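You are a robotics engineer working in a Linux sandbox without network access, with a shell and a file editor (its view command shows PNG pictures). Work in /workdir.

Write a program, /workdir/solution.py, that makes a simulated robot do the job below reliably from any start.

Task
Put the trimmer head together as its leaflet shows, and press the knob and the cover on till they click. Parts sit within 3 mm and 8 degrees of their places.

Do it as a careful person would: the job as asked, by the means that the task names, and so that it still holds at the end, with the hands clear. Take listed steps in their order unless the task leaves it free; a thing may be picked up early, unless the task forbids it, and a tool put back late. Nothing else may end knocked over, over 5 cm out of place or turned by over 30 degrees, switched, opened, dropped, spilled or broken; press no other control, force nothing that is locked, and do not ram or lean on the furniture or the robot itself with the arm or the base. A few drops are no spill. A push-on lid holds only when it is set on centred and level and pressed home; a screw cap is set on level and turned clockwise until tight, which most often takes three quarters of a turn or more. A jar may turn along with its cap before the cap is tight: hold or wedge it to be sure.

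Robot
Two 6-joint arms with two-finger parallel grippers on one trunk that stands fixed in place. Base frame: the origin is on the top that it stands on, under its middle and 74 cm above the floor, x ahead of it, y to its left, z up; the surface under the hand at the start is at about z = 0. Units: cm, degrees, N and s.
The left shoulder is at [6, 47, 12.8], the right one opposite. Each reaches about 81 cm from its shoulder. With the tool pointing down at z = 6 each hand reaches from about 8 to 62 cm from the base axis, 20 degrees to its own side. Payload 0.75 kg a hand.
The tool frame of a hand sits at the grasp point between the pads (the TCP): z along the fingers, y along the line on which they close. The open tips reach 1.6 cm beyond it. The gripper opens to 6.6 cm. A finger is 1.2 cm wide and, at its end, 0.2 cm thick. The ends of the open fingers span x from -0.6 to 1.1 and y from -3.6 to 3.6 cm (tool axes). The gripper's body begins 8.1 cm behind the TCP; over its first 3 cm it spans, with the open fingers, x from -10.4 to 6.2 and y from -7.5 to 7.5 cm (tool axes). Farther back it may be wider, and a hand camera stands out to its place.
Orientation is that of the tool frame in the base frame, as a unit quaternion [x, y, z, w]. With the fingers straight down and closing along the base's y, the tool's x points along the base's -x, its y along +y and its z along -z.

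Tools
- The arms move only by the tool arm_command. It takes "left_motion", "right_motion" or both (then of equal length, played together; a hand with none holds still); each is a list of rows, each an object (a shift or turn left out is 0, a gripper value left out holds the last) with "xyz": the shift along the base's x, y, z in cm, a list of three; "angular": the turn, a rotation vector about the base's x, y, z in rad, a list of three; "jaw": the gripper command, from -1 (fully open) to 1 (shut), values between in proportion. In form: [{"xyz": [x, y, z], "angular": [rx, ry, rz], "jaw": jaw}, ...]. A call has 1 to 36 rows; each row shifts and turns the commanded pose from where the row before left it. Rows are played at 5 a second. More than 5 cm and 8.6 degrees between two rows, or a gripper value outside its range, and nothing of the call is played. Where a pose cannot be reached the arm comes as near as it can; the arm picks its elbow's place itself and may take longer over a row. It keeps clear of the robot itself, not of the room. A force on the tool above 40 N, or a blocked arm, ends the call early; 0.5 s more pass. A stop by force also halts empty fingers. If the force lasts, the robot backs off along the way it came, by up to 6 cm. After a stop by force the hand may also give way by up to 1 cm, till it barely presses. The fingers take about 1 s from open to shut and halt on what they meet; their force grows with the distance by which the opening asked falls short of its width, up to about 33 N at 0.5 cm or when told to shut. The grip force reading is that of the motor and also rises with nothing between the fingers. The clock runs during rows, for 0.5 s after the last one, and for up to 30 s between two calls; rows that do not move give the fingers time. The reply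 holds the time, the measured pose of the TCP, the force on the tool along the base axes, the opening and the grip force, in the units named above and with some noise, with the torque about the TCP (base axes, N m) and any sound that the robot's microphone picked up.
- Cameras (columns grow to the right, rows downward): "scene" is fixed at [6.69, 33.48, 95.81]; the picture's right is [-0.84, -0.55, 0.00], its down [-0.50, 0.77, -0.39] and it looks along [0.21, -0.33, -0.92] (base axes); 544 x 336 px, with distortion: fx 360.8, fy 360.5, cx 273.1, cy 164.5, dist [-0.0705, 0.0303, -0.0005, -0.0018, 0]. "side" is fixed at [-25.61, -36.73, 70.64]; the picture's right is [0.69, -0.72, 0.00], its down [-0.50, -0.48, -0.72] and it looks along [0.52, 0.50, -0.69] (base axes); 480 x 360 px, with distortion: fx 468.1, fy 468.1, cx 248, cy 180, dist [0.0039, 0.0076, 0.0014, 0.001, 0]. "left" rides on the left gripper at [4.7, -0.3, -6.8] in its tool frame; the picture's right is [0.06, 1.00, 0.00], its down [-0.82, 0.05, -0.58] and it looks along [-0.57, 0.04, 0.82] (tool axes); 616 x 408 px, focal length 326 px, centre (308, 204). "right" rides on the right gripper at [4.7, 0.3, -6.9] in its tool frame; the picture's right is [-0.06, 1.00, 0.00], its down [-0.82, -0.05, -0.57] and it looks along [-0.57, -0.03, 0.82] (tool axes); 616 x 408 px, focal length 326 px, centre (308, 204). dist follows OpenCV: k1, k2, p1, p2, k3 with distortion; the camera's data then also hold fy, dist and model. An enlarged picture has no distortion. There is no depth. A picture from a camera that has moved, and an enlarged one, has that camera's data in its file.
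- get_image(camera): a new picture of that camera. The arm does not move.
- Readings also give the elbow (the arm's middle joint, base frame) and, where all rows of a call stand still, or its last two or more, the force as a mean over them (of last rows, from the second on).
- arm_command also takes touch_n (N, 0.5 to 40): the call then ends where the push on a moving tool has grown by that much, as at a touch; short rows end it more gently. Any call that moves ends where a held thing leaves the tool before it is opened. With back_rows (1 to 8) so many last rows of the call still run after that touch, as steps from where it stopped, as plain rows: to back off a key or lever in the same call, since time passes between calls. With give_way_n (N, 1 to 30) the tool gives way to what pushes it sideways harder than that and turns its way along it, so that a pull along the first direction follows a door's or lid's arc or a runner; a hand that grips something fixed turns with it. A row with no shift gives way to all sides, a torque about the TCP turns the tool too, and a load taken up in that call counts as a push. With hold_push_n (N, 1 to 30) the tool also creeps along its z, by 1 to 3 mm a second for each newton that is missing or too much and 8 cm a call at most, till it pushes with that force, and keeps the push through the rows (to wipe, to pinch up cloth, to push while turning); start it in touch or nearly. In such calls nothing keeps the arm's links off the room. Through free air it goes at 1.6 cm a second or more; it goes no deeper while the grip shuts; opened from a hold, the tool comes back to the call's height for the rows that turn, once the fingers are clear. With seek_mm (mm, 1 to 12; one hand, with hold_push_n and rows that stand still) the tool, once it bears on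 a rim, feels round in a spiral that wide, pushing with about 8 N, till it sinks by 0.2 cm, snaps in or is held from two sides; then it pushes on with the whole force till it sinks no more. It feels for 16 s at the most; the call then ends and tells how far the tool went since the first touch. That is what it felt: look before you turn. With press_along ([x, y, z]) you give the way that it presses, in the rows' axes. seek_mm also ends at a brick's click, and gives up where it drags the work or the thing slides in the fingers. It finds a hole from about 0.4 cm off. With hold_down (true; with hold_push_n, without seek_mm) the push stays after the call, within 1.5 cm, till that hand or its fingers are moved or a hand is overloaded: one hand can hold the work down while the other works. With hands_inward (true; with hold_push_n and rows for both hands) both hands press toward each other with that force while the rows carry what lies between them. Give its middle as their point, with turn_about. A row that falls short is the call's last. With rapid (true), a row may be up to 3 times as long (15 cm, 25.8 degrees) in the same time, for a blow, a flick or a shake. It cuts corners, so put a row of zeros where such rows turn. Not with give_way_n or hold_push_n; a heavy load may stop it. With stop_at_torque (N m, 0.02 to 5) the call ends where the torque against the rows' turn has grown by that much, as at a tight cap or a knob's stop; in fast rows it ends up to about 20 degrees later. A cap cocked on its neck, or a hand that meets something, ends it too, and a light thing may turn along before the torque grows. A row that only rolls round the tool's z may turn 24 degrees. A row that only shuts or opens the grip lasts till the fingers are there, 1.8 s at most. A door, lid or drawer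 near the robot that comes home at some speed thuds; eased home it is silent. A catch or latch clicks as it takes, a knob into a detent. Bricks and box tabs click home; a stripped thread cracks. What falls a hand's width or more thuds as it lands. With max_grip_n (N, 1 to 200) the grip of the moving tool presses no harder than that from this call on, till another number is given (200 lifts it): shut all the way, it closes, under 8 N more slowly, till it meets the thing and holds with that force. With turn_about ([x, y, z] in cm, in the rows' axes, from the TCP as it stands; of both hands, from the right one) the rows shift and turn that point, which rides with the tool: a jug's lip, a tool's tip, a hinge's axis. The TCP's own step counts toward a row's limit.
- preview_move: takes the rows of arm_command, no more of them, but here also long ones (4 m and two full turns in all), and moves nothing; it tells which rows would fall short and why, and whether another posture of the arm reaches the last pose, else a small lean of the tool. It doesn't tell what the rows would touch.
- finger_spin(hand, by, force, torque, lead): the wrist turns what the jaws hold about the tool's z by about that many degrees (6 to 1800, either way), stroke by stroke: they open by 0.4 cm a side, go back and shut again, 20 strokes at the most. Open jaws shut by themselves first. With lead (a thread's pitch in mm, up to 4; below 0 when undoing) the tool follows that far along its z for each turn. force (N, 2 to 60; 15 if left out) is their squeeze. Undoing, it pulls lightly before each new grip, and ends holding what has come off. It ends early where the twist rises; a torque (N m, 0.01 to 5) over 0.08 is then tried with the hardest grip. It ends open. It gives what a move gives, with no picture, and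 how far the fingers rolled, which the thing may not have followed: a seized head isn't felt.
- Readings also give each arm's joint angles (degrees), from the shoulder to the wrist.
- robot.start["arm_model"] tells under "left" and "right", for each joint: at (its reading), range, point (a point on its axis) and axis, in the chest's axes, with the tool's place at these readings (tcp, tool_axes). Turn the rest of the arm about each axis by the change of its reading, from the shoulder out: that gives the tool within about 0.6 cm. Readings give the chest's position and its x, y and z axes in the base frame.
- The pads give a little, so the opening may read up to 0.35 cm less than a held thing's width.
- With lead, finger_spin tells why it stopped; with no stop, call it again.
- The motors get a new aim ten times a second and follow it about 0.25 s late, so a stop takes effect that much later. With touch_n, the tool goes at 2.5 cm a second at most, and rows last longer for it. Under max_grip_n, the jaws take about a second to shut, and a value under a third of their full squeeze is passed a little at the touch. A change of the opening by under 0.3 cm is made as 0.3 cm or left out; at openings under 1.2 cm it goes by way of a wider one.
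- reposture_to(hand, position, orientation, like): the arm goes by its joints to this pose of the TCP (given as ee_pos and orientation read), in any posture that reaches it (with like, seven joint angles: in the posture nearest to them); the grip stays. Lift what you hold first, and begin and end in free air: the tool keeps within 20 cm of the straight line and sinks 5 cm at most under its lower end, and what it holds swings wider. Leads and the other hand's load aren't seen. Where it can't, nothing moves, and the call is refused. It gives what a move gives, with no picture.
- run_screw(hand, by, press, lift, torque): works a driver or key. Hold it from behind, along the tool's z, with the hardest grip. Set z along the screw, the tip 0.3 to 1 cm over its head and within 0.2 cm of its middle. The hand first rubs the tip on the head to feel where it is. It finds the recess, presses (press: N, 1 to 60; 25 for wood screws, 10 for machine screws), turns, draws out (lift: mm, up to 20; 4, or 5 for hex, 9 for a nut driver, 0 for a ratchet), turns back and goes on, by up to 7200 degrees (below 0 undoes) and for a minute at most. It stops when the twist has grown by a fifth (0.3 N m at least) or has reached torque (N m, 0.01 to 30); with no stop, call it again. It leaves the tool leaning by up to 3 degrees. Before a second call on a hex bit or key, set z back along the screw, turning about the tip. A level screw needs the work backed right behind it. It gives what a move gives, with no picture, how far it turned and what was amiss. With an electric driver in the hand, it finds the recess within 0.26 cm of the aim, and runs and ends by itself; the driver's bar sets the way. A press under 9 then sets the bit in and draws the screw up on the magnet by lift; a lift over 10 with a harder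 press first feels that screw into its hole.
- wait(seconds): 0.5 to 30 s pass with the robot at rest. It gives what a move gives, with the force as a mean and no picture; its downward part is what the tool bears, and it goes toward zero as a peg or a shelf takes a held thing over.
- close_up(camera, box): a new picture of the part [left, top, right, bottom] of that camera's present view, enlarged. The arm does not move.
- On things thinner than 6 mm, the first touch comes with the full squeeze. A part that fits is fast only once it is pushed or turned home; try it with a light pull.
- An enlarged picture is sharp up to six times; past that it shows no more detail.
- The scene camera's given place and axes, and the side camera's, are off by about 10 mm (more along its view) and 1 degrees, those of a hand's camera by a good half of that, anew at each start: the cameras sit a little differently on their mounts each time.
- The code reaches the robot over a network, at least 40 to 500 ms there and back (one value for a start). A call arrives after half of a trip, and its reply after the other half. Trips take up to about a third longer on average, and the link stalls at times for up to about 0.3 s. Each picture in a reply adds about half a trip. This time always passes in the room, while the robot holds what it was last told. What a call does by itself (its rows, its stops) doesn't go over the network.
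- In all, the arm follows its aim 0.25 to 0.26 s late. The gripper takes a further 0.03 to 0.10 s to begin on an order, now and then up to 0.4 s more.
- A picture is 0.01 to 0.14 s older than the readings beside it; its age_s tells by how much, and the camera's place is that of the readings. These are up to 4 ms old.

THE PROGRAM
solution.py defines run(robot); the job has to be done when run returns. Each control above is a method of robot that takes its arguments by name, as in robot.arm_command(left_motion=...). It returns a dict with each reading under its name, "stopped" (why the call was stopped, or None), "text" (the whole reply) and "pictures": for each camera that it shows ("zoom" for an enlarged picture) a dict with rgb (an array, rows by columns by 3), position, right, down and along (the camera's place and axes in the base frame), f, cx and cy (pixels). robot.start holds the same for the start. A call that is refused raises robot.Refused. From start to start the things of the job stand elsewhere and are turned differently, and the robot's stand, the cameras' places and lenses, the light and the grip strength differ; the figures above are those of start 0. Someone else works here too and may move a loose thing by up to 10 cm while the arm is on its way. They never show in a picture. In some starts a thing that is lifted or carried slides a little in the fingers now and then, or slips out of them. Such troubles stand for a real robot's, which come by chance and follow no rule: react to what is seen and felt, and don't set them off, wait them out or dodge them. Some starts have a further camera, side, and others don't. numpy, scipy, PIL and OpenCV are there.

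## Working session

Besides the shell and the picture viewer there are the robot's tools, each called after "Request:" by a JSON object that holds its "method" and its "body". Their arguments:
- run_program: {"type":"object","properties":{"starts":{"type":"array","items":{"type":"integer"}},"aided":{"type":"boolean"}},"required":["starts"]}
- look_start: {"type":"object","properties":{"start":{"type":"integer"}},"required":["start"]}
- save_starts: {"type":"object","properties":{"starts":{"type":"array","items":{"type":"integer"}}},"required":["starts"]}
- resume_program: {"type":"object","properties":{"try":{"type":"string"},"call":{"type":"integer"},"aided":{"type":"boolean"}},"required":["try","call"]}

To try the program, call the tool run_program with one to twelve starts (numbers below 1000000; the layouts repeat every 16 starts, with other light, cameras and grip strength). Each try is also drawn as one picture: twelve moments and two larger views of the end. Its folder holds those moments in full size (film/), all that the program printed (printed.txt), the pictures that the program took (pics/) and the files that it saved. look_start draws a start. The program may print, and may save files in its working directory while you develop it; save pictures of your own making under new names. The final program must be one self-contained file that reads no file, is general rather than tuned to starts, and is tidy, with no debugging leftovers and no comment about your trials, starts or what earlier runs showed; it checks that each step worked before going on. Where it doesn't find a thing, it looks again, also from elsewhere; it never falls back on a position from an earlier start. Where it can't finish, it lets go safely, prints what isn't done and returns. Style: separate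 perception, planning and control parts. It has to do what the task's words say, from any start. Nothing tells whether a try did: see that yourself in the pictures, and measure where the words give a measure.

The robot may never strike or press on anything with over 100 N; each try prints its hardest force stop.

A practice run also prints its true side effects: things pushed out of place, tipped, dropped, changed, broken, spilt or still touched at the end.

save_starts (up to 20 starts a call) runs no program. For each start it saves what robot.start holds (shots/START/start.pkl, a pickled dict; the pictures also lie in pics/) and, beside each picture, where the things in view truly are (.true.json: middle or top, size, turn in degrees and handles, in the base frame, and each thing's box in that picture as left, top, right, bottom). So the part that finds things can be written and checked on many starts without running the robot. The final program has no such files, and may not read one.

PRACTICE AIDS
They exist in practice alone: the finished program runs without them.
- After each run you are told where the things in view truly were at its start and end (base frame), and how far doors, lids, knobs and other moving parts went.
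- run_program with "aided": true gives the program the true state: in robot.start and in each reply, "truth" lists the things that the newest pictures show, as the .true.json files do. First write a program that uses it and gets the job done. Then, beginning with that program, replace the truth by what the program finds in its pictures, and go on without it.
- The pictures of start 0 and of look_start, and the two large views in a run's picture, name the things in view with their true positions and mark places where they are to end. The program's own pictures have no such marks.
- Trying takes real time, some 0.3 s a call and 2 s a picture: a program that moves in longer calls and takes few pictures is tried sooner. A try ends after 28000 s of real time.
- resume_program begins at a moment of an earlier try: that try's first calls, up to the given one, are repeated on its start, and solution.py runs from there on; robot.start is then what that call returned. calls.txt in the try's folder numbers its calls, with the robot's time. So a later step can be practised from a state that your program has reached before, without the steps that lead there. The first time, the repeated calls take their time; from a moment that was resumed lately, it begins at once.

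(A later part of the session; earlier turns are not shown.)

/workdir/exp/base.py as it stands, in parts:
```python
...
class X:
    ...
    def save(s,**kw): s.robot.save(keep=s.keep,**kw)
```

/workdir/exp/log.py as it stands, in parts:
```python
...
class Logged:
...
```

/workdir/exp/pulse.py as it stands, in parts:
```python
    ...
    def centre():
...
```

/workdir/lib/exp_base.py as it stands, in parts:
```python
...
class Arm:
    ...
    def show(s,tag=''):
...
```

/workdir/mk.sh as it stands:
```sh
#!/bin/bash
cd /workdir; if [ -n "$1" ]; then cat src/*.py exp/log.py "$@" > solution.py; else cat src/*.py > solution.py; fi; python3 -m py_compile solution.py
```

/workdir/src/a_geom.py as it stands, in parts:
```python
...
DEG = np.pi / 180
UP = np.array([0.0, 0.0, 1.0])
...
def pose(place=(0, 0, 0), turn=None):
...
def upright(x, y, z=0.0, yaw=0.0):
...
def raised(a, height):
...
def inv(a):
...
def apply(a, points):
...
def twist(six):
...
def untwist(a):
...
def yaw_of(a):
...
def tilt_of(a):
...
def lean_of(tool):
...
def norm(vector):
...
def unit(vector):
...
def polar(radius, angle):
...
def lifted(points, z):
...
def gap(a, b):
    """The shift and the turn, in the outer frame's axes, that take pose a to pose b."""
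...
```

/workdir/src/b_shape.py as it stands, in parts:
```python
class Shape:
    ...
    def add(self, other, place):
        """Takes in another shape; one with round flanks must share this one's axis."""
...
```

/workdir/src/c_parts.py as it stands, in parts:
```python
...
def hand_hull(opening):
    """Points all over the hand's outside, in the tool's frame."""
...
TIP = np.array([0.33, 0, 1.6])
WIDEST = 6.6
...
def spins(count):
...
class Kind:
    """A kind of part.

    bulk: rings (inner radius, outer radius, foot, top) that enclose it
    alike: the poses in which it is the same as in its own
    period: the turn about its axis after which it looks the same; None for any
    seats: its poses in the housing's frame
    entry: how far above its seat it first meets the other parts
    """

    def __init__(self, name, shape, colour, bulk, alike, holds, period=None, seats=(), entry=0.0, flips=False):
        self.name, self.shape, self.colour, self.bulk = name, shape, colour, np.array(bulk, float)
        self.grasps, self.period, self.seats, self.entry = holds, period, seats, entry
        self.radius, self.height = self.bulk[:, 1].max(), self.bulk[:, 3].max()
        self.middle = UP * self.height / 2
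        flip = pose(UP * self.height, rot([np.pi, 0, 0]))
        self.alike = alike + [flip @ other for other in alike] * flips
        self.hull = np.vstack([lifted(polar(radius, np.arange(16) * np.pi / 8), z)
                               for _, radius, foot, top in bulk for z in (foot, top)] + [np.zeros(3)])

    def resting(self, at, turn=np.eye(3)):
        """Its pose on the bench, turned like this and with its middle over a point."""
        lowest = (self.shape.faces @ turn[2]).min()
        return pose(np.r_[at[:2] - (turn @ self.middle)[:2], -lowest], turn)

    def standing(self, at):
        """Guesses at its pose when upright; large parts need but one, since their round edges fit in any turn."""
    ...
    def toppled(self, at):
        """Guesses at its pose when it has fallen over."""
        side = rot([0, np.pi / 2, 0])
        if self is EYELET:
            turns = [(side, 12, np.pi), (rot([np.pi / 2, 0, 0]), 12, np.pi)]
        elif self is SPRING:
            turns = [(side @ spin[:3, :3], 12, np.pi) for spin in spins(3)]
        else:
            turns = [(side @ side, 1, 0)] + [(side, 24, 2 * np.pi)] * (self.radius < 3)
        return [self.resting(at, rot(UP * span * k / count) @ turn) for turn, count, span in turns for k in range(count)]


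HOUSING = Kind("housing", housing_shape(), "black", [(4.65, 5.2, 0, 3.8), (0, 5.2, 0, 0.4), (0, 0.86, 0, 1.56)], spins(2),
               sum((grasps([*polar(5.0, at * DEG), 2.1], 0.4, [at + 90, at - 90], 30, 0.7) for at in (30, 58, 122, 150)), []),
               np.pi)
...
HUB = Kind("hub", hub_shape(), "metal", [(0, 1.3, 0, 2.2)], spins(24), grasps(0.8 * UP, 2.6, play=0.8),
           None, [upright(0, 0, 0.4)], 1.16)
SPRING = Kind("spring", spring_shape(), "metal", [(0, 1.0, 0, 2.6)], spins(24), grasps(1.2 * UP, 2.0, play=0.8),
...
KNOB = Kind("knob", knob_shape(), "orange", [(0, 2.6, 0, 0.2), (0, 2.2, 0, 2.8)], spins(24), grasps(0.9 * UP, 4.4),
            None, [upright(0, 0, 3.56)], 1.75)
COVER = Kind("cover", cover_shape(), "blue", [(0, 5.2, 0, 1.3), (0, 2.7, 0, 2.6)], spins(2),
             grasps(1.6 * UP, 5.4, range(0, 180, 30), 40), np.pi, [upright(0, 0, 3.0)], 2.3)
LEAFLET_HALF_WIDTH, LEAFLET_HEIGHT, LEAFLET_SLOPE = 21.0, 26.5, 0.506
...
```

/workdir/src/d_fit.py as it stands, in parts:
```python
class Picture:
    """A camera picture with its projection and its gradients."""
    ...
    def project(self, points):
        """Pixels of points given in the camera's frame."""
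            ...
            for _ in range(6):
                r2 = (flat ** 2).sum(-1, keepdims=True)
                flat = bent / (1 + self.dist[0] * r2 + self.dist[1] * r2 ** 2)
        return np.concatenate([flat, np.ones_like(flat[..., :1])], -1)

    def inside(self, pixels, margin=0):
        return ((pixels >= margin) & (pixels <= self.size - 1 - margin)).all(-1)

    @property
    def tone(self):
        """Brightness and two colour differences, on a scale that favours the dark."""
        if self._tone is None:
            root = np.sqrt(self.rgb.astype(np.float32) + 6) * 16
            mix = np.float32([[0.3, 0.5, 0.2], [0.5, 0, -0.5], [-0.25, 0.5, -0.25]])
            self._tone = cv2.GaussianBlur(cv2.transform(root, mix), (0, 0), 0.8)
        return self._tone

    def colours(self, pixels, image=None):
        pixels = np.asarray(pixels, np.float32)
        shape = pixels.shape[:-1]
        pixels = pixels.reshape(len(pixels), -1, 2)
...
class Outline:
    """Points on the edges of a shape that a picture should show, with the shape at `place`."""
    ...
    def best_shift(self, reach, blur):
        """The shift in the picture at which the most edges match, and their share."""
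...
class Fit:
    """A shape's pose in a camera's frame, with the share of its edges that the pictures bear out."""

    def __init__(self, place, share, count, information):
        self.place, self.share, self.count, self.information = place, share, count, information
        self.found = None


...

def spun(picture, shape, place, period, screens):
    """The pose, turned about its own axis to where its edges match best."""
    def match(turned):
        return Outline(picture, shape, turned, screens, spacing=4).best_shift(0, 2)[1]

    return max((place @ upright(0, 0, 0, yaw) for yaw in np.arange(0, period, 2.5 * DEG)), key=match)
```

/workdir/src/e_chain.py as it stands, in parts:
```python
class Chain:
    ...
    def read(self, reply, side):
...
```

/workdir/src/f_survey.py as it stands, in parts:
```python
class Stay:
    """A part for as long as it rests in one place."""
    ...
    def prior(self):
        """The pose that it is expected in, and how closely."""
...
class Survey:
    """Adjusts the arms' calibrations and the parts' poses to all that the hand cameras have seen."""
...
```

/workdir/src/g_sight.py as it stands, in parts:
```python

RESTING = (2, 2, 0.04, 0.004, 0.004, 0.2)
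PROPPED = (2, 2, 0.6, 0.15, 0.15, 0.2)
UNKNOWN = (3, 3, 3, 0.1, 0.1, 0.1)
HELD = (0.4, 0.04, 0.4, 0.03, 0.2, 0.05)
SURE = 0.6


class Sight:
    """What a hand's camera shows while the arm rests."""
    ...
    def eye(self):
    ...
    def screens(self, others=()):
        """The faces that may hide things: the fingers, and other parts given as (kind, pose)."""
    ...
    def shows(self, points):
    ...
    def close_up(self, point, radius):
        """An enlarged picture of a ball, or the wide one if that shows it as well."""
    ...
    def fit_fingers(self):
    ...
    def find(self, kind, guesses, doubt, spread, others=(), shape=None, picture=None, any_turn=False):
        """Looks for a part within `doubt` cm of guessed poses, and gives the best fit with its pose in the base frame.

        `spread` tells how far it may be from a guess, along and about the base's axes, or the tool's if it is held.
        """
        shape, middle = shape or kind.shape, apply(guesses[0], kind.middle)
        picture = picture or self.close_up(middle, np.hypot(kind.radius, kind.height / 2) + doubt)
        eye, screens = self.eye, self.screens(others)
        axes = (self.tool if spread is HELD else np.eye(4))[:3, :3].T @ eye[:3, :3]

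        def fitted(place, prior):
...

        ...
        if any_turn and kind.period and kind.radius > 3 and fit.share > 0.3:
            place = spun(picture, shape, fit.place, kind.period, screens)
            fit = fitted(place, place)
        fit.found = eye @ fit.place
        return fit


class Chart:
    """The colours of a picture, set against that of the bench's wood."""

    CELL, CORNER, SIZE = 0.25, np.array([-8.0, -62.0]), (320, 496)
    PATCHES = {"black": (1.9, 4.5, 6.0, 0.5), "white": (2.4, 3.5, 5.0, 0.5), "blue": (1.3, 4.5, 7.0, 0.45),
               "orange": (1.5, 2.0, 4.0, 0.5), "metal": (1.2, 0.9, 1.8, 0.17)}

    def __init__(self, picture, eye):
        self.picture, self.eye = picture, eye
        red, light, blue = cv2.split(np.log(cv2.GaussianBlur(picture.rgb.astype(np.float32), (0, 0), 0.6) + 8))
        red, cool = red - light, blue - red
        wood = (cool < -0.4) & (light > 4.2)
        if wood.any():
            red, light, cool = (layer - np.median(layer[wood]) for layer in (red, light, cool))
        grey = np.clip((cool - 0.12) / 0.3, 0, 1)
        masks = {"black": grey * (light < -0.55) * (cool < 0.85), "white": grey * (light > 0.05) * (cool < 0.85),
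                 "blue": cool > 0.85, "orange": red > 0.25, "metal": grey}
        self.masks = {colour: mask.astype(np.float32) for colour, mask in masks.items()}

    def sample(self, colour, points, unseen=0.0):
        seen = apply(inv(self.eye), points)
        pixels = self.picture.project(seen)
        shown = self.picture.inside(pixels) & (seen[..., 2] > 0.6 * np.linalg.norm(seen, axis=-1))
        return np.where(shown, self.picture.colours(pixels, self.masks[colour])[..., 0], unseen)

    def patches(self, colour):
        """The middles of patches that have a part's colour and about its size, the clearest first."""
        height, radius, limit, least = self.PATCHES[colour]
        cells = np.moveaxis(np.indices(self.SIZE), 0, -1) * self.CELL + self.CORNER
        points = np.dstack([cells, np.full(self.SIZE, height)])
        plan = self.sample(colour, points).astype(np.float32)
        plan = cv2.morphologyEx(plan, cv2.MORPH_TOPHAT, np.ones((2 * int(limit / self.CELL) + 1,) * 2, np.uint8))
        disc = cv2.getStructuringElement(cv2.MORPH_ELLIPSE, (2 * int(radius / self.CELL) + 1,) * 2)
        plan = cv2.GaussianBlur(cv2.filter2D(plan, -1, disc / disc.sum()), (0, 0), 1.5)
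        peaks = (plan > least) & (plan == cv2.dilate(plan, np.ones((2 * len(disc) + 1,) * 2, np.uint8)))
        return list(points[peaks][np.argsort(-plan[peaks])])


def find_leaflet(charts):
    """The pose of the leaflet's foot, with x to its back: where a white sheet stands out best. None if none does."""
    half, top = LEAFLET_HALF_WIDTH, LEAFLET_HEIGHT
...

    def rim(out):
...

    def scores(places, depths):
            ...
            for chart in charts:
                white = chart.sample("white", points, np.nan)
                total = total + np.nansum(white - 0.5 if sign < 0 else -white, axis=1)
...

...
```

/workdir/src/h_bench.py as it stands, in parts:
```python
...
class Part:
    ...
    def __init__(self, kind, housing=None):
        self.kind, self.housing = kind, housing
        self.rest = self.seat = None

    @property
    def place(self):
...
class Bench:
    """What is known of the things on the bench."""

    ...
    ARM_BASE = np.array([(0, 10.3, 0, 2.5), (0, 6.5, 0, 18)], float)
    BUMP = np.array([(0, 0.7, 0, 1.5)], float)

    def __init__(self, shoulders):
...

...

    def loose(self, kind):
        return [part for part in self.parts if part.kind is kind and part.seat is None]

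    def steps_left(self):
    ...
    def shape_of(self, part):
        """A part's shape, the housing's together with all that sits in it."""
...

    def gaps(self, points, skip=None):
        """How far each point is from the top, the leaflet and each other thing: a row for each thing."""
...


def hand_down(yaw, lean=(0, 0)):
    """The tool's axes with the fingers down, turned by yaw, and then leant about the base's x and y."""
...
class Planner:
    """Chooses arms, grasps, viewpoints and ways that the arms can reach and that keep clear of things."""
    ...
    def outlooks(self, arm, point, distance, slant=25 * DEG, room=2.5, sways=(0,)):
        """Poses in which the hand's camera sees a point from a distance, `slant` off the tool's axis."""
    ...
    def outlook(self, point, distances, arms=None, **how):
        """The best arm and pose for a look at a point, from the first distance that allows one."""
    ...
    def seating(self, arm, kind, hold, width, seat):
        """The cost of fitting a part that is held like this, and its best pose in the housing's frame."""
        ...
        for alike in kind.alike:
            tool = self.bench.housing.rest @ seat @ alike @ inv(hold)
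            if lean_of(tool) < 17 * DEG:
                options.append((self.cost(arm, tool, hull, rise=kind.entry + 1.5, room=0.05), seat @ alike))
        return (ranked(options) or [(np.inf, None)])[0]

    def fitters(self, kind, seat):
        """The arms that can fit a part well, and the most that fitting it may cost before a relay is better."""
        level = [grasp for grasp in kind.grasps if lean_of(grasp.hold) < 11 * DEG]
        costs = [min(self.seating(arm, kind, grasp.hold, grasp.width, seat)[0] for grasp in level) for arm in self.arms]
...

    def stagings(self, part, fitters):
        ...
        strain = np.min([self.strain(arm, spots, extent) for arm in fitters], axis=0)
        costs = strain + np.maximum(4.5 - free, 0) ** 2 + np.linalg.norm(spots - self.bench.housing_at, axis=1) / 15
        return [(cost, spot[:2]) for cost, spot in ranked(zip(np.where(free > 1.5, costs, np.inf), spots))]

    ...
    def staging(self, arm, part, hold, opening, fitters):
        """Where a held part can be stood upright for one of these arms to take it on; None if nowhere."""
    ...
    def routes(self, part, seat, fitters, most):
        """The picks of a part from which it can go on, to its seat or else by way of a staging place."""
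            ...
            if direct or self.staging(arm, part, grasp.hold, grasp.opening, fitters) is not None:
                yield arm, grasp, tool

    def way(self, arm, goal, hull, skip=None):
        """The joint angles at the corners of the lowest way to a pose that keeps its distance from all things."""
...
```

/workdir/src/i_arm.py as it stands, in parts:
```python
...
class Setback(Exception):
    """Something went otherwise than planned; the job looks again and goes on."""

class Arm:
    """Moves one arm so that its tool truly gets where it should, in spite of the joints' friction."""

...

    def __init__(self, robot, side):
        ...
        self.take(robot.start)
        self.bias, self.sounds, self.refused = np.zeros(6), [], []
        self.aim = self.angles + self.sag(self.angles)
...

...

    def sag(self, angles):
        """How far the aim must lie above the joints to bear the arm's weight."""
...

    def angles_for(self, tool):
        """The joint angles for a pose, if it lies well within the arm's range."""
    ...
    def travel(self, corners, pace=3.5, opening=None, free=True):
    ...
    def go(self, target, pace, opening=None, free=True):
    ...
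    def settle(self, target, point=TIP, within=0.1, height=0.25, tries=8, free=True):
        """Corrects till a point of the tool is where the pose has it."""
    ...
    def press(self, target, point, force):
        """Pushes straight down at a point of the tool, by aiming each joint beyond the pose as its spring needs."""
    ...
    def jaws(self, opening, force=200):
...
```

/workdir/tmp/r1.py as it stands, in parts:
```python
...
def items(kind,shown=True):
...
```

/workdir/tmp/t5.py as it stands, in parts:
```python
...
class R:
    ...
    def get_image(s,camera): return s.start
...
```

View /workdir/tmp/m.png

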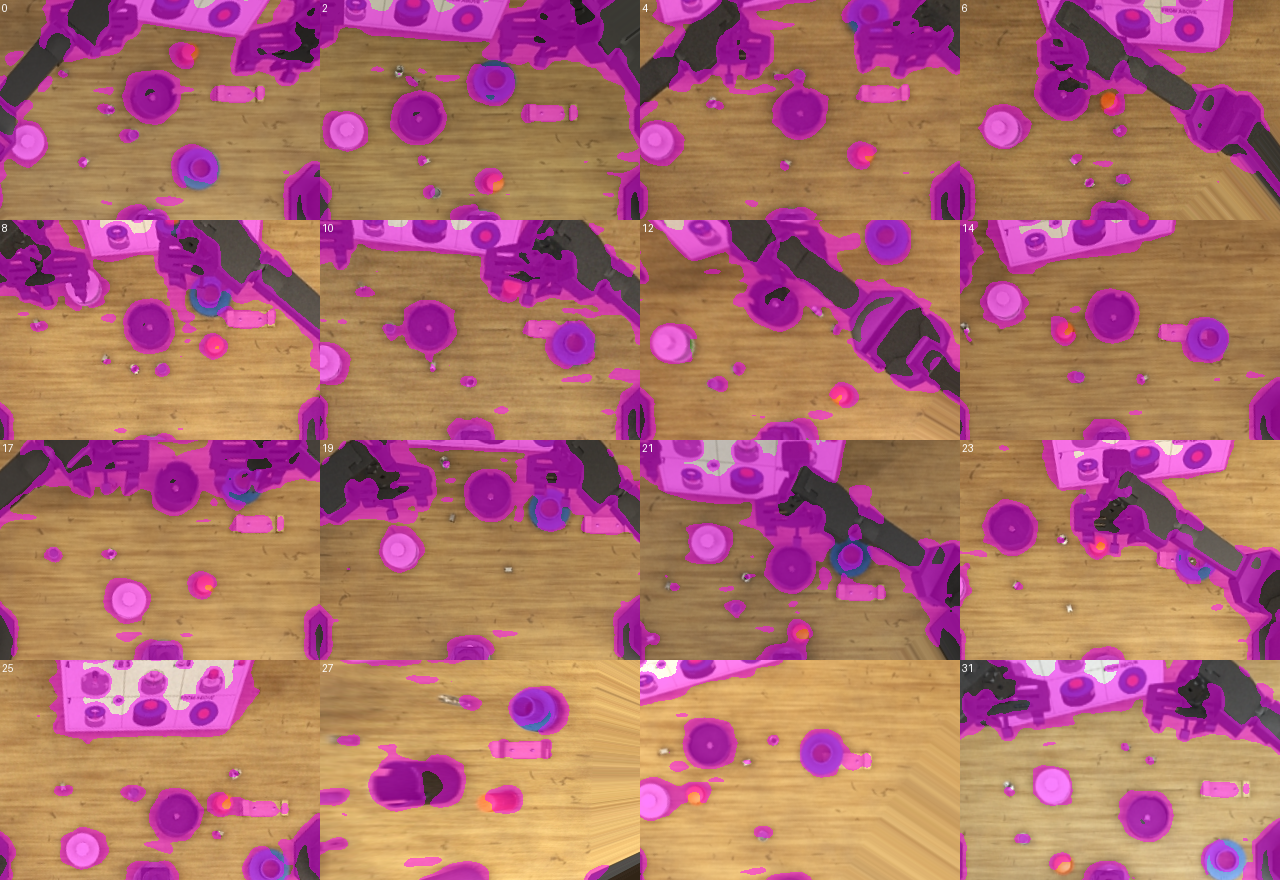

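```bash
cd /workdir && cp -r src tmp/src_bak1 && python3 - <<'E'
import re
def sub(path, old, new, count=1):
    s=open(path).read(); assert old in s, (path, old[:50]); open(path,'w').write(s.replace(old,new,count))

sub('src/d_fit.py','''def spun(picture, shape, place, period, screens):
    """The pose, turned about its own axis to where its edges match best."""
    def match(turned):
        return Outline(picture, shape, turned, screens, spacing=4).best_shift(0, 2)[1]

    return max((place @ upright(0, 0, 0, yaw) for yaw in np.arange(0, period, 2.5 * DEG)), key=match)''',
'''def spun(picture, shape, place, screens):
    """The pose, turned about its own axis to where its edges match best."""
    def match(turned):
        return Outline(picture, shape, turned, screens, spacing=4).best_shift(0, 2)[1]

    place = max((place @ spin for spin in spins(72)[:36]), key=match)
    return max((place @ spin @ upright(0, 0, 0, k * DEG) for spin in spins(2) for k in range(-5, 6)), key=match)''')

s=open('src/g_sight.py').read()
head=s[:s.index('class Chart:')]
tail=s[s.index('def find_leaflet'):]
head=head.replace('''RESTING = (2, 2, 0.04, 0.004, 0.004, 0.2)
PROPPED = (2, 2, 0.6, 0.15, 0.15, 0.2)
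UNKNOWN = (3, 3, 3, 0.1, 0.1, 0.1)
HELD = (0.4, 0.04, 0.4, 0.03, 0.2, 0.05)
SURE = 0.6
''','''# How far a part may be from a guess, along and about the base's axes (the tool's, if it is held)
RESTING = (2, 2, 0.04, 0.004, 0.004, 0.2)
PROPPED = (2, 2, 0.6, 0.15, 0.15, 0.2)
UNKNOWN = (3, 3, 3, 0.1, 0.1, 0.1)
HELD = (0.4, 0.04, 0.4, 0.03, 0.2, 0.05)
STEADY = (0.05, 0.05, 0.05, 0.01, 0.01, 0.01)
SURE = 0.58
''')
head=head.replace('''        """Looks for a part within `doubt` cm of guessed poses, and gives the best fit with its pose in the base frame.

        `spread` tells how far it may be from a guess, along and about the base's axes, or the tool's if it is held.
        """
        shape, middle = shape or kind.shape, apply(guesses[0], kind.middle)
        picture = picture or self.close_up(middle, np.hypot(kind.radius, kind.height / 2) + doubt)
''','''        """Looks for a part within `doubt` cm of guessed poses, and gives the best fit with its pose in the base frame."""
        shape, middle = shape or kind.shape, apply(guesses[0], kind.middle)
        picture = picture or self.close_up(middle, np.hypot(kind.radius, kind.height / 2) + doubt)
''')
head=head.replace('spun(picture, shape, fit.place, kind.period, screens)','spun(picture, shape, fit.place, screens)')
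head=head.replace('''        fit.found = eye @ fit.place
        return fit
''','''        fit.found, fit.picture = eye @ fit.place, picture
        return fit

    def identify(self, point, kinds, others, shapes):
        """Which of these kinds of part lies about a point, upright, propped or toppled: the best fit and its kind."""
        def best(guesses, spread):
            return max(((self.find(kind, guesses(kind), 1.5, spread, others, shapes.get(kind), picture, True), kind)
                        for kind in kinds if guesses(kind)), key=lambda entry: entry[0].share, default=upright_fit)

        upright_fit, picture = None, self.close_up(point, max(kind.radius for kind in kinds) + 2.0)
        upright_fit = best(lambda kind: kind.standing(point), RESTING)
        if upright_fit[0].share > 0.7:
            return upright_fit
        propped = best(lambda kind: [raised(guess, z) for guess in kind.standing(point) for z in (0.4, 1.2)], PROPPED)
        toppled = best(lambda kind: kind.toppled(point), PROPPED)
        other = max(propped, toppled, key=lambda entry: entry[0].share)
        return other if other[0].share > upright_fit[0].share + 0.06 else upright_fit

    def chart(self):
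        return Chart(self.wide, self.eye, self.screens())
''')
chart='''class Chart:
    """The colours of a picture, set against that of the bench's wood."""

    CELL = 0.25
    CELLS = np.moveaxis(np.indices((320, 496)), 0, -1) * CELL + (-8, -62)
    PATCHES = {"black": (1.9, 4.5, 6.5, 0.45), "white": (2.4, 3.5, 5.0, 0.45), "blue": (1.3, 4.5, 7.0, 0.4),
               "orange": (1.5, 2.0, 4.0, 0.45), "metal": (1.2, 0.9, 2.2, 0.15)}

    def __init__(self, picture, eye, screens=()):
        self.picture, self.eye = picture, eye
        red, light, blue = cv2.split(np.log(cv2.GaussianBlur(picture.rgb.astype(np.float32), (0, 0), 0.6) + 8))
        red, cool = red - light, blue - red
        wood = (cool < -0.4) & (light > 4.2)
        if wood.any():
            red, light, cool = (layer - np.median(layer[wood]) for layer in (red, light, cool))
        grey = np.clip((cool - 0.12) / 0.3, 0, 1)
        masks = {"black": grey * (light < -0.55) * (cool < 0.85), "white": grey * (light > 0.05) * (cool < 0.85),
                 "blue": cool > 0.85, "orange": red > 0.25, "metal": grey, "light": light}
        covered = np.zeros(light.shape, np.uint8)
        for face in screens:
            cv2.fillConvexPoly(covered, np.int32(picture.project(face).clip(-5000, 5000)), 1)
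        covered = cv2.dilate(covered, np.ones((9, 9), np.uint8)) > 0
        self.masks = {colour: np.where(covered, np.nan, mask).astype(np.float32) for colour, mask in masks.items()}

    def sample(self, colour, points):
        """A mask's values at points of the room; NaN where the picture doesn't show them."""
        seen = apply(inv(self.eye), points)
        pixels = self.picture.project(seen)
        shown = self.picture.inside(pixels) & (seen[..., 2] > 0.6 * np.linalg.norm(seen, axis=-1))
        return np.where(shown, self.picture.colours(pixels, self.masks[colour])[..., 0], np.nan)

    def plan(self, colour, height):
        points = np.dstack([self.CELLS, np.full(self.CELLS.shape[:2], height)])
        return points, np.nan_to_num(self.sample(colour, points)).astype(np.float32)

    def patches(self, colour):
        """The middles of patches that have a part's colour and about its size, the clearest first."""
        height, radius, limit, least = self.PATCHES[colour]
        points, plan = self.plan(colour, height)
        plan = cv2.morphologyEx(plan, cv2.MORPH_TOPHAT, np.ones((2 * int(limit / self.CELL) + 1,) * 2, np.uint8))
        disc = cv2.getStructuringElement(cv2.MORPH_ELLIPSE, (2 * int(radius / self.CELL) + 1,) * 2)
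        ring = np.pad(np.zeros_like(disc), 10, constant_values=1)
        plan = cv2.filter2D(plan, -1, np.pad(disc, 10) / disc.sum() - ring / ring.sum())
        plan, found = cv2.GaussianBlur(plan, (0, 0), 1.5), []
        while plan.max() > least:
            found.append(points[np.unravel_index(plan.argmax(), plan.shape)])
            plan[np.linalg.norm(points - found[-1], axis=2) < 2 * radius + 0.5] = 0
        return found

    def bumps(self):
        """The points of the top that are not plain wood."""
        points, plan = self.plan("light", 0.5)
        usual = cv2.medianBlur(np.uint8(np.clip(plan * 40 + 128, 0, 255)), 51) / 40 - 3.2
        contrast = cv2.GaussianBlur(np.abs(cv2.GaussianBlur(plan, (0, 0), 1.5) - usual), (0, 0), 3)
        return points[::4, ::4][contrast[::4, ::4] > 0.12][:, :2]


'''
tail=tail.replace('chart.sample("white", points, np.nan)','chart.sample("white", points)')
open('src/g_sight.py','w').write(head+chart+tail)
sub('src/d_fit.py','        self.found = None\n','        self.found = self.picture = None\n')
sub('src/c_parts.py','''        else:
            turns = [(side @ side, 1, 0)] + [(side, 24, 2 * np.pi)] * (self.radius < 3)''','''        else:
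            turns = [(side @ side, 1, 0), (side, 24, 2 * np.pi)] * (self.radius < 3)''')
sub('src/c_parts.py','''    entry: how far above its seat it first meets the other parts
    """

    def __init__(self, name, shape, colour, bulk, alike, holds, period=None, seats=(), entry=0.0, flips=False):
        self.name, self.shape, self.colour, self.bulk = name, shape, colour, np.array(bulk, float)
        self.grasps, self.period, self.seats, self.entry = holds, period, seats, entry
''','''    entry: how far above its seat it first meets the other parts
    turns: the turns about its axis, in degrees, to try while it is held up on the way in
    """

    def __init__(self, name, shape, colour, bulk, alike, holds, period=None, seats=(), entry=0.0, turns=(0,),
                 flips=False, clicks=False):
        self.name, self.shape, self.colour, self.bulk = name, shape, colour, np.array(bulk, float)
        self.grasps, self.period, self.seats, self.entry = holds, period, seats, entry
        self.turns, self.clicks = np.radians(turns), clicks
''')
sub('src/c_parts.py','None, [upright(0, 0, 0.4)], 1.16)','None, [upright(0, 0, 0.4)], 1.16, range(-33, 34, 3))')
sub('src/c_parts.py','None, [upright(0, 0, 3.56)], 1.75)','None, [upright(0, 0, 3.56)], 1.75, clicks=True)')
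sub('src/c_parts.py','np.pi, [upright(0, 0, 3.0)], 2.3)','np.pi, [upright(0, 0, 3.0)], 2.3,\n             (0, 1.5, -1.5, 3, -3), clicks=True)')

# bench
sub('src/h_bench.py','''        self.rest = self.seat = None

''','''        self.rest = self.seat = self.last = None

    def lies(self, place):
        """Notes where it rests, and takes it to stand flat on the top if it nearly does."""
        flat = tilt_of(place) < 1.2 * DEG and abs(place[2, 3]) < 0.2
        self.rest, self.seat = upright(*place[:2, 3], 0, yaw_of(place)) if flat else place, None
        self.last = apply(place, self.kind.middle)

''')
sub('src/h_bench.py','''    BUMP = np.array([(0, 0.7, 0, 1.5)], float)
''','')
sub('src/h_bench.py','''    def loose(self, kind):
        return [part for part in self.parts if part.kind is kind and part.seat is None]
''','''    @property
    def missing(self):
        return [part for part in self.parts if part.seat is None and part.rest is None]

    def loose(self, kind):
        return [part for part in self.parts if part.kind is kind and part.rest is not None]
''')
sub('src/h_bench.py','''    def gaps(self, points, skip=None):''','''    def around(self, point, part=None):
        """The kinds and poses of the other parts near a point."""
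        return [(other.kind, other.place) for other in self.others(part) if norm(other.place[:3, 3] - point) < 16]

    def vacant(self, point, eye):
        """Whether an eye sees a point of the top rather than something that is known."""
        line = point + np.outer(np.arange(0, 45, 1.5), unit(eye[:3, 3] - point))
        return self.gaps(line)[1:].min() > 0.5

    def gaps(self, points, skip=None):''')
sub('src/h_bench.py','np.linalg.norm(spots - self.bench.housing_at, axis=1)','np.linalg.norm(spots - self.bench.housing.last, axis=1)')
sub('src/h_bench.py','''            tool = self.bench.housing.rest @ seat @ alike @ inv(hold)
            if lean_of(tool) < 17 * DEG:
                options.append((self.cost(arm, tool, hull, rise=kind.entry + 1.5, room=0.05), seat @ alike))
''','''            tools = [self.bench.housing.rest @ seat @ alike @ upright(0, 0, 0, turn) @ inv(hold)
                     for turn in {min(kind.turns), max(kind.turns)}]
            if lean_of(tools[0]) < 22 * DEG:
                cost = max(self.cost(arm, tool, hull, rise=kind.entry + 2.5, room=0.05) for tool in tools)
                options.append((cost, seat @ alike))
''')
sub('src/h_bench.py','lean_of(grasp.hold) < 11 * DEG]','lean_of(grasp.hold) < 21 * DEG]')
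sub('src/h_bench.py','''                yield arm, grasp, tool
''','''                yield arm, grasp, tool, direct
''')
E
cat > src/j_scout.py <<'E'


class Scout:
    """Takes the cameras to where they can find the parts, and keeps the bench's record up to date."""

    GRID = [(x, y * side, 1.0) for x, y in [(28, 0), (30, 22), (42, 0), (14, 12), (44, 24), (16, 32), (30, 42), (4, 24), (54, 12),
                                            (48, 44)] for side in (1, -1)]

    def __init__(self, robot):
        self.robot = robot
        self.arms = [Arm(robot, side) for side in ("left", "right")]
        self.bench = Bench([arm.chain.shoulder for arm in self.arms])
        self.planner = Planner(self.bench, self.arms)
        self.survey = Survey([arm.calibration for arm in self.arms])
        self.fixed = [camera for camera in ("scene", "side") if camera in robot.start["pictures"]]
        self.charts, self.calibrated = [], False

    def park(self, arm):
        goal = pose(np.r_[arm.chain.shoulder[:2] + (22, 0), 28], hand_down(0))
        if norm(gap(arm.tool, goal)[:3]) > 5:
            arm.travel(self.planner.way(arm, goal, arm.hull()))

    def move(self, arm, goal, opening=None, skip=None, pace=3.5):
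        for other in self.arms:
            if other is not arm:
                self.park(other)
        arm.travel(self.planner.way(arm, goal, arm.hull(opening), skip), pace, opening)

    def look_at(self, point, distances, arms=None, **how):
        """A sight of a point from the best place that an arm reaches, or None."""
        arm, tool = self.planner.outlook(point, distances, arms, **how)
        if arm is None:
            return None
        self.move(arm, tool, WIDEST)
        return Sight(arm)

    def overview(self):
        """Looks at the bench with the fixed cameras, the arms out of their way."""
        for arm in self.arms:
            self.park(arm)
        pictures = [Picture(self.robot.get_image(camera=camera)["pictures"][camera]) for camera in self.fixed]
        self.charts = [Chart(picture, picture.told) for picture in pictures]
        self.bench.bumps = self.charts[0].bumps()

    def patches(self, chart, colour):
        return [point for point in chart.patches(colour) if self.bench.vacant(point, chart.eye)]

    def leads(self, parts):
        """Points to look at for missing parts: where they last were, where their colours show, then everywhere."""
        yield from [part.last for part in parts if part.last is not None]
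        self.overview()
        for rank in range(6):
            for chart, colour in itertools.product(self.charts, dict.fromkeys(part.kind.colour for part in parts)):
                if any(part.rest is None and part.kind.colour == colour for part in parts):
                    yield from self.patches(chart, colour)[rank:rank + 1]
        yield from np.array(self.GRID)

    def sweep(self, parts, distances=(32, 26, 20)):
        """Sights of one lead after another, till these parts are found."""
        sights = []
        for point in self.leads(parts):
            ring = point + lifted(polar(5.0, np.arange(8) * np.pi / 4), 0)
            if not any(sight.shows(ring).all() and norm(point - sight.eye[:3, 3]) < 42 for sight in sights):
                sight = self.look_at(point, distances, slant=15 * DEG)
                if sight:
                    sights.append(sight)
                    yield sight
            if all(part.place is not None for part in parts):
                return

    def prepare(self):
        """Finds the leaflet and the housing, and learns from the housing how the arms' readings err."""
        for arm in self.arms:
            self.survey.add(arm.calibration, None, Sight(arm).fit_fingers())
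        self.overview()
        self.bench.leaflet = find_leaflet(self.charts)
        for distances in ((32, 26, 20), (24, 30)):
            for sight in self.sweep([self.bench.housing], distances):
                for point in self.patches(sight.chart(), HOUSING.colour)[:3]:
                    stay = Stay(upright(*point[:2]))
                    if self.sight_housing(sight, stay, 3.0, first=True):
                        self.bench.housing.lies(stay.prior()[0])
                        order = sorted(self.arms, key=lambda arm: arm.side != sight.side)
                        self.calibrated = all(self.calibrate(arm, stay) for arm in order)
                        return

    def sight_housing(self, sight, stay, doubt, first=False):
        guesses = [raised(stay.place, z) for z in ((-1.5, -0.5, 0.5, 1.5) if doubt > 2 else (0,))]
        fit = sight.find(HOUSING, guesses, doubt, UNKNOWN, any_turn=doubt > 2)
        if fit.share < 0.62 or fit.count < 100:
            return False
        if first:
            stay.place = fit.found
        fit.place = min((fit.place @ alike for alike in HOUSING.alike),
                        key=lambda place: norm(gap(sight.eye @ place, stay.place)[3:]))
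        self.survey.add(sight.calibration, sight.angles, fit, stay)
        return True

    def calibrate(self, arm, stay):
        """Looks at the housing with the wrist in postures as different as may be."""
        housing, used, seen = self.bench.housing, [], 0
        views = [(cost, tool, arm.angles_for(tool)) for distance in (19, 25, 32, 40)
                 for cost, tool in self.planner.outlooks(arm, housing.last, distance, 18 * DEG, 4, (-15, 0, 15))]
        while views and seen < 5 and len(used) < 9:
            _, tool, angles = max(views, key=lambda view: -view[0] / 12 + min(
                [norm((view[2] - other) * (1, 1, 1, 2, 2, 0.7)) for other in used], default=0))
            used.append(angles)
            self.move(arm, tool, WIDEST)
            seen += self.sight_housing(Sight(arm), stay, 1.5 if seen else 4.5)
            housing.lies(stay.prior()[0])
        return seen >= 3

    def scan(self, sight):
        """Notes the missing parts that a sight shows."""
        bench, chart = self.bench, sight.chart()
        for colour in dict.fromkeys(part.kind.colour for part in bench.missing):
            kinds = list(dict.fromkeys(part.kind for part in bench.parts if part.kind.colour == colour))
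            ring = lifted(polar(kinds[0].radius, np.arange(12) * np.pi / 6), 0)
            for point in self.patches(chart, colour)[:6]:
                if not any(part.kind in kinds for part in bench.missing):
                    break
                if norm(point - sight.eye[:3, 3]) > 48 or sight.shows(point + ring).mean() < 0.8:
                    continue
                fit, kind = sight.identify(point, kinds, bench.around(point), {HOUSING: bench.shape_of(bench.housing)})
                wanted = [part for part in bench.missing if part.kind is kind]
                if wanted and fit.share > SURE and bench.vacant(apply(fit.found, kind.middle), sight.eye):
                    wanted[0].lies(fit.found)

    def seek(self):
        """Looks for all the parts that are missing."""
        for sight in self.sweep(self.bench.missing):
            self.scan(sight)

    def measure(self, sight, part, doubt, load=None, any_turn=False):
        """Measures a resting part anew; tells whether it is still there."""
        others = self.bench.around(part.last, part) + ([(load.part.kind, sight.tool @ load.hold)] if load else [])
        spread = RESTING if part.rest[2, 3] == 0 else PROPPED
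        fit = sight.find(part.kind, [part.rest], doubt, spread, others, self.bench.shape_of(part), any_turn=any_turn)
        if fit.share < SURE:
            return False
        part.lies(fit.found)
        return True

    def measure_hold(self, sight, load):
        """Measures how a part lies in the fingers; tells whether it is still there."""
        kind, known = load.part.kind, sight.tool @ load.settled
        others = self.bench.around(known[:3, 3])
        fit = sight.find(kind, [known @ twist([0, 0, 0, *(load.settled[1, :3] * lean * DEG)]) for lean in (0, -12, 12)],
                         0.7, HELD, others)
        if fit.share < SURE - 0.1:
            return False
        if np.linalg.norm(apply(fit.found, kind.hull) - apply(known, kind.hull), axis=1).max() < 0.15:
            fit = sight.find(kind, [known], 0.15, STEADY, others, picture=fit.picture)
        else:
            load.settled = inv(sight.tool) @ fit.found
        load.hold = inv(sight.tool) @ fit.found
        return True
E
python3 - <<'E'
def sub(path, old, new, count=1):
    s=open(path).read(); assert old in s, (path, old[:50]); open(path,'w').write(s.replace(old,new,count))
import os; os.chdir('/workdir')
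sub('src/i_arm.py','''class Arm:
''','''class Load:
    """A part in the fingers: its pose in the tool's frame when it last settled there, and as last seen."""

    def __init__(self, part, hold, width):
        self.part, self.origin, self.width = part, part.rest, width
        self.settled = self.hold = hold


class Arm:
''')
sub('src/i_arm.py','self.bias, self.sounds, self.refused = np.zeros(6), [], []','self.bias, self.sounds, self.refused, self.load = np.zeros(6), [], [], None')
sub('src/i_arm.py','''    def sag(self, angles):''','''    def hull(self, opening=None):
        """Points all over the hand and what it holds, in the tool's frame."""
        hand = hand_hull(max(self.opening, opening or 0))
        return hand if self.load is None else np.vstack([hand, apply(self.load.hold, self.load.part.kind.hull)])

    def sag(self, angles):''')
E
cat > src/k_job.py <<'E'


class Job:
    """Puts the trimmer head together step by step, and takes up a step again when it goes wrong."""

    PECKS = [(0, 0), (0, 0), (0, 0.06), (0, -0.06), (0.06, 0), (-0.06, 0), (0.05, 0.1), (-0.05, -0.1), (-0.1, 0.05), (0.1, -0.05)]
    PUSHES = (8, 14, 19, 24, 28, 32)
    GRIP, PATIENCE = 15, 24

    def __init__(self, robot):
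        self.robot, self.scout = robot, Scout(robot)
        self.arms, self.bench, self.planner = self.scout.arms, self.scout.bench, self.scout.planner

    def run(self):
        self.scout.prepare()
        for _ in range(self.PATIENCE if self.scout.calibrated else 0):
            try:
                while self.bench.steps_left():
                    self.advance()
                break
            except Setback as setback:
                print("Setback:", setback)
                self.recover()
        for arm in self.arms:
            self.scout.park(arm)
        left = [kind.name for kind, _ in self.bench.steps_left()]
        print("Not fitted: " + ", ".join(left) if left else "The trimmer head is together.")

    def advance(self):
        """Fits the next part, or moves it or the housing to where it can be fitted."""
        bench, planner = self.bench, self.planner
        if bench.missing:
            self.scout.seek()
        kind, seat = bench.steps_left()[0]
        if bench.housing.rest is None or not bench.loose(kind):
            raise Setback(f"the {kind.name} or the housing is nowhere to be seen")
        fitters, most = planner.fitters(kind, seat)
        if not fitters:
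            part, seat, fitters = bench.housing, None, self.arms
        else:
            part = min(bench.loose(kind), key=lambda part: min(norm(part.last - arm.chain.shoulder) for arm in fitters))
        route = next(planner.routes(part, seat, fitters, most), None)
        if route is None or not route[3]:
            self.scout.overview()
            route = next(planner.routes(part, seat, fitters, most), None)
        if route is None:
            part.rest = None
            raise Setback(f"there is no way to take the {part.kind.name}")
        arm, grasp, tool, direct = route
        self.take(arm, part, grasp, tool)
        if direct:
            self.check(arm, part, self.fit(arm, seat))
        else:
            self.put(arm, planner.staging(arm, part, arm.load.hold, grasp.opening, fitters))

    def take(self, arm, part, grasp, tool):
        """Grasps a loose part and lifts it."""
        def look(doubt):
            if not self.scout.measure(Sight(arm), part, doubt):
                part.rest = None
                raise Setback(f"the {kind.name} is not where it was")
            return min((part.rest @ alike @ inv(grasp.hold) for alike in kind.alike), key=lambda other: norm(gap(tool, other)))

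        kind = part.kind
        clear = apply(part.rest, kind.hull)[:, 2].max() + 1.0 - apply(tool, TIP)[2]
        for back in (7, 4, 2):
            far = raised(tool, clear) @ pose(-back * UP)
            if np.isfinite(self.planner.cost(arm, far, hand_hull(WIDEST), part, room=1.0)):
                self.scout.move(arm, far, WIDEST)
                tool = look(1.5)
                break
        self.scout.move(arm, raised(tool, clear), grasp.opening, pace=2.0)
        arm.settle(raised(tool, clear), within=0.15)
        tool = look(0.8)
        arm.go(tool, 0.7)
        arm.settle(tool)
        look(0.4)
        arm.jaws(0, self.GRIP)
        if abs(arm.opening - grasp.width + 0.1) > 0.35 or not self.scout.measure(Sight(arm), part, 0.5):
            part.rest = None
            raise Setback(f"the {kind.name} is not in the fingers as it should be")
        arm.load, part.rest = Load(part, inv(arm.tool) @ part.rest, arm.opening), None
        arm.go(raised(arm.tool, 1.5), 0.8)

    def watch(self, arm, doubt=None):
        """Looks at what the hand holds and, given how far off it may be, at the housing."""
        sight, housing = Sight(arm), self.bench.housing
        if not self.scout.measure_hold(sight, arm.load):
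            raise Setback(f"the {arm.load.part.kind.name} is not seen in the fingers")
        if doubt and not self.scout.measure(sight, housing, doubt, arm.load):
            housing.rest = None
            raise Setback("the housing is not where it was")

    def fit(self, arm, seat):
        """Sets the held part into the housing and lets go; gives its pose there."""
        def goal(rise, turn=0.0, shift=(0, 0)):
            return self.bench.housing.rest @ pose((*shift, rise)) @ seat @ upright(0, 0, 0, turn) @ inv(load.hold)

        def height():
            return (arm.tool @ load.hold)[2, 3] - seat[2, 3]

        def sink(shift):
            for turn in kind.turns:
                before = np.inf
                while before - height() > 0.15:
                    before = height()
                    arm.go(goal(max(before - 0.55, -0.25), turn, shift), 0.18, free=False)
                    if height() < 0.25:
                        return turn
            return None

        load, kind, first = arm.load, arm.load.part.kind, arm.load.part.kind.turns[0]
        seat = self.planner.seating(arm, kind, load.hold, load.width, seat)[1]
        if seat is None:
            raise Setback(f"the {kind.name} can't be fitted as it is held")
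        self.scout.move(arm, goal(kind.entry + 2.5, first), pace=2.5)
        self.watch(arm, 1.2)
        for shift in self.PECKS:
            arm.go(goal(kind.entry + 0.7, first), 0.6)
            arm.settle(goal(kind.entry + 0.7, first), load.hold[:3, 3])
            self.watch(arm, 0.5)
            arm.go(goal(kind.entry + 0.25, first, shift), 0.3)
            arm.settle(goal(kind.entry + 0.25, first, shift), load.hold[:3, 3], 0.04, 0.15, 10)
            turn = sink(shift)
            if turn is not None:
                self.watch(arm, 0.5)
                if height() < 0.35 and self.push_home(arm, lambda: goal(height(), turn)):
                    self.let_go(arm)
                    return seat @ upright(0, 0, 0, turn)
            arm.go(raised(arm.tool, kind.entry + 0.5 - height()), 0.4, free=False)
        raise Setback(f"the {kind.name} does not go in")

    def push_home(self, arm, here):
        """Presses the held part down, a snap fit till it clicks; tells whether that worked."""
        load, heard = arm.load, len(arm.sounds)
        if load.part.kind.clicks:
            arm.jaws(0)
        for force in self.PUSHES if load.part.kind.clicks else (3,):
            arm.press(here(), load.hold[:3, 3], force)
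            if len(arm.sounds) > heard:
                break
        arm.press(here(), load.hold[:3, 3], 0)
        return len(arm.sounds) > heard or not load.part.kind.clicks

    def let_go(self, arm):
        load, arm.load = arm.load, None
        place = arm.tool @ load.hold
        load.part.last = apply(place, load.part.kind.middle)
        arm.jaws(min(load.width + 1.4, WIDEST))
        arm.go(raised(arm.tool, apply(place, load.part.kind.hull)[:, 2].max() + 1.2 - apply(arm.tool, TIP)[2]), 1.0)

    def put(self, arm, place):
        """Stands the held part on the bench."""
        load = arm.load
        if place is None:
            raise Setback(f"there is no place for the {load.part.kind.name}")
        self.scout.move(arm, raised(place, 1.5) @ inv(load.hold), pace=2.5)
        self.scout.measure_hold(Sight(arm), load)
        arm.go(raised(place, 0.4) @ inv(load.hold), 0.5)
        arm.go(raised(place, -0.25) @ inv(load.hold), 0.2, free=False)
        load.part.lies(upright(*(arm.tool @ load.hold)[:2, 3], 0, yaw_of(place)))
        self.let_go(arm)

    def check(self, arm, part, seat):
        """Looks whether a part sits in its seat."""
        bench, housing, kind = self.bench, self.bench.housing, part.kind
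        sight = self.scout.look_at(housing.last, (21, 25, 30), [arm], slant=15 * DEG)
        part.seat = seat
        if self.scout.measure(sight, housing, 1.2, any_turn=True):
            guess = housing.rest @ seat
            fit = sight.find(kind, [guess, raised(guess, 0.7)], 0.5, PROPPED, bench.around(housing.last, part))
            off = untwist(inv(guess) @ fit.found)
            print("  check", kind.name, round(fit.share, 2), off[:3], off[3:] / DEG)
            if fit.share > SURE - 0.1 and np.abs(off[:3]).max() < 0.3 and norm(off[3:5]) < 7 * DEG:
                return
        part.seat = None
        raise Setback(f"the {kind.name} is not in its seat")

    def recover(self):
        for arm in self.arms:
            if arm.load:
                arm.go(raised(arm.tool, 3), 1.0)
                self.put(arm, arm.load.origin)
            else:
                arm.go(raised(arm.tool, 3), 1.0)


def run(robot):
    Job(robot).run()
E
cat > exp/dbg.py <<'E'


import time, traceback
KEEP = []; CALLS = {'depth': 0}
def _wrap(cls, name, show):
    f = getattr(cls, name)
    def g(self, *a, **k):
        r = f(self, *a, **k); show(self, r, *a, **k); return r
    setattr(cls, name, g)
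def _note(*a): print(f'[{len(LOG.log)}]', *a, file=NOTES); NOTES.flush()
def _find(s, fit, kind, guesses, doubt, spread, others=(), shape=None, picture=None, any_turn=False):
    p = fit.picture; d = gap(guesses[0], fit.found)
    nm = [k for k in ('RESTING', 'PROPPED', 'UNKNOWN', 'HELD', 'STEADY') if globals()[k] is spread]
    _note(f'  find#{len(KEEP)} {s.side[0]} {kind.name} {nm[0][:4] if nm else ""} {fit.share:.2f} n{fit.count} at', fit.found[:3, 3], f'yaw {yaw_of(fit.found)/DEG:.1f} d', d[:3], (d[3:] / DEG).round(1))
    KEEP.append(dict(tag=str(len(KEEP)), kind=kind.name, shape=None if shape is None or shape is kind.shape else vars(shape), pic=dict(rgb=p.rgb, f=p.focal[0], cx=p.centre[0] + .5, cy=p.centre[1] + .5, position=np.zeros(3), right=[1, 0, 0], down=[0, 1, 0], along=[0, 0, 1]),
                     place=fit.place, eye=s.eye, screens=s.screens(others).astype(np.float32), share=fit.share, guesses=guesses, doubt=doubt, spread=spread, tool=s.tool))
_wrap(Sight, 'find', _find)
def _play(a, r, aims, opening=None, **o):
    lo = '' if a.load is None else f' part {(a.tool @ a.load.hold)[:3, 3]} t{tilt_of(a.tool @ a.load.hold)/DEG:.1f} y{yaw_of(a.tool @ a.load.hold)/DEG:.1f}'
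    _note(f'    {a.side[0]} {len(aims)}r tip', apply(a.tool, TIP), f'w{a.opening}', a.reply[a.side + '_contact_force'], lo, re.findall('heard.*', a.reply['text']) or '')
_wrap(Arm, 'play', _play)
def _enter(cls, name):
    f = getattr(cls, name)
    def g(self, *a, **k):
        _note(name.upper(), *[getattr(x, 'side', None) or getattr(getattr(x, 'kind', None), 'name', '') for x in a], f'cpu {time.process_time():.0f}'); return f(self, *a, **k)
    setattr(cls, name, g)
for n in ('take', 'fit', 'put', 'check', 'recover', 'push_home', 'let_go'): _enter(Job, n)
for n in ('prepare', 'calibrate', 'seek', 'overview', 'scan'): _enter(Scout, n)
_init = Setback.__init__
Setback.__init__ = lambda s, m: (_init(s, m), _note('SETBACK', m))[0]
def run(robot):
    global LOG, NOTES
    LOG = Logged(robot); NOTES = open('notes.txt', 'w'); job = Job(LOG)
    try: job.run()
    except Exception: print(traceback.format_exc()[-1500:])
    finally:
        print('calls', len(LOG.log), 'clock', job.arms[0].reply['clock'], 'cpu', round(time.process_time()), 'zeros', *[(a.calibration.zeros / DEG).round(1) for a in job.arms])
        if job.bench.leaflet is not None: _note('leaflet', job.bench.leaflet[:2, 3], yaw_of(job.bench.leaflet) / DEG)
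        LOG.save(keep=KEEP)
E
./mk.sh exp/dbg.py && echo ok
```

```text
ok
```

Request:
{"method": "run_program", "body": {"starts": [8], "aided": true}}

```text
start 8: the program ran to its end; ended at 143 s after 54 calls; force stops 0; side effects: none; picture: runs/021_start8/film.png
truly, at the start (base frame, cm): trimmer head housing middle [32.0, 1.1, 1.9], turned 97.0 degrees; line eyelet middle [33.3, 29.2, 0.9], turned -65.0 degrees; line eyelet middle [24.3, 12.2, 0.9], turned -119.0 degrees; drive hub middle [21.5, -1.9, 1.1], turned -45.0 degrees; bump spring middle [21.5, 4.9, 1.3], turned -169.0 degrees; wound spool middle [42.1, 17.5, 2.2], turned 107.0 degrees; bump knob middle [27.1, -15.0, 1.4], turned -81.0 degrees; spool cover middle [39.9, -14.0, 1.3], turned 111.0 degrees; trimmer head leaflet middle [61.6, -4.5, 13.3], turned -85.0 degrees
truly, at the end (base frame, cm): trimmer head housing middle [32.0, 1.1, 1.9], turned 97.0 degrees; line eyelet middle [33.3, 29.2, 0.9], turned -65.0 degrees; line eyelet middle [24.3, 12.2, 0.9], turned -119.0 degrees; drive hub middle [21.5, -1.9, 1.1], turned -45.0 degrees; bump spring middle [21.5, 4.9, 1.3], turned -169.0 degrees; wound spool middle [42.1, 17.5, 2.2], turned 107.0 degrees; bump knob middle [27.1, -15.0, 1.4], turned -81.0 degrees; spool cover middle [39.9, -14.0, 1.3], turned 111.0 degrees
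ttr(x, 'kind', None), 'name', '') for x in a], f'cpu {time.process_time():.0f}'); return f(self, *a, **k)
                                                                                                                                                           ~^^^^^^^^^^^^^^^
  File "solution.py", line 1474, in scan
    fit, kind = sight.identify(point, kinds, bench.around(point), {HOUSING: bench.shape_of(bench.housing)})
                ~~~~~~~~~~~~~~^^^^^^^^^^^^^^^^^^^^^^^^^^^^^^^^^^^^^^^^^^^^^^^^^^^^^^^^^^^^^^^^^^^^^^^^^^^^^
  File "solution.py", line 863, in identify
    toppled = best(lambda kind: kind.toppled(point), PROPPED)
  File "solution.py", line 855, in best
    return max(((self.find(kind, guesses(kind), 1.5, spread, others, shapes.get(kind), picture, True), kind)
                for kind in kinds if guesses(kind)), key=lambda entry: entry[0].share, default=upright_fit)
  File "solution.py", line 856, in <genexpr>
    for kind in kinds if guesses(kind)), key=lambda entry: entry[0].share, default=upright_fit)
                         ~~~~~~~^^^^^^
  File "solution.py", line 863, in <lambda>
    toppled = best(lambda kind: kind.toppled(point), PROPPED)
                                ~~~~~~~~~~~~^^^^^^^
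  File "solution.py", line 381, in toppled
    turns = [(side @ side, 1, 0), (side, 24, 2 * np.pi)] * (self.radius < 3)
            ~~~~~~~~~~~~~~~~~~~~~~~~~~~~~~~~~~~~~~~~~~~~~^~~~~~~~~~~~~~~~~~~
TypeError: can't multiply sequence by non-int of type 'numpy.bool'

calls 55 clock 83.0 cpu 9 zeros [-2.1 -0.2  0.1  5.9  0.9  0.1] [ 0.3  0.2  0.1 -0.3 -1.   3.6]
```

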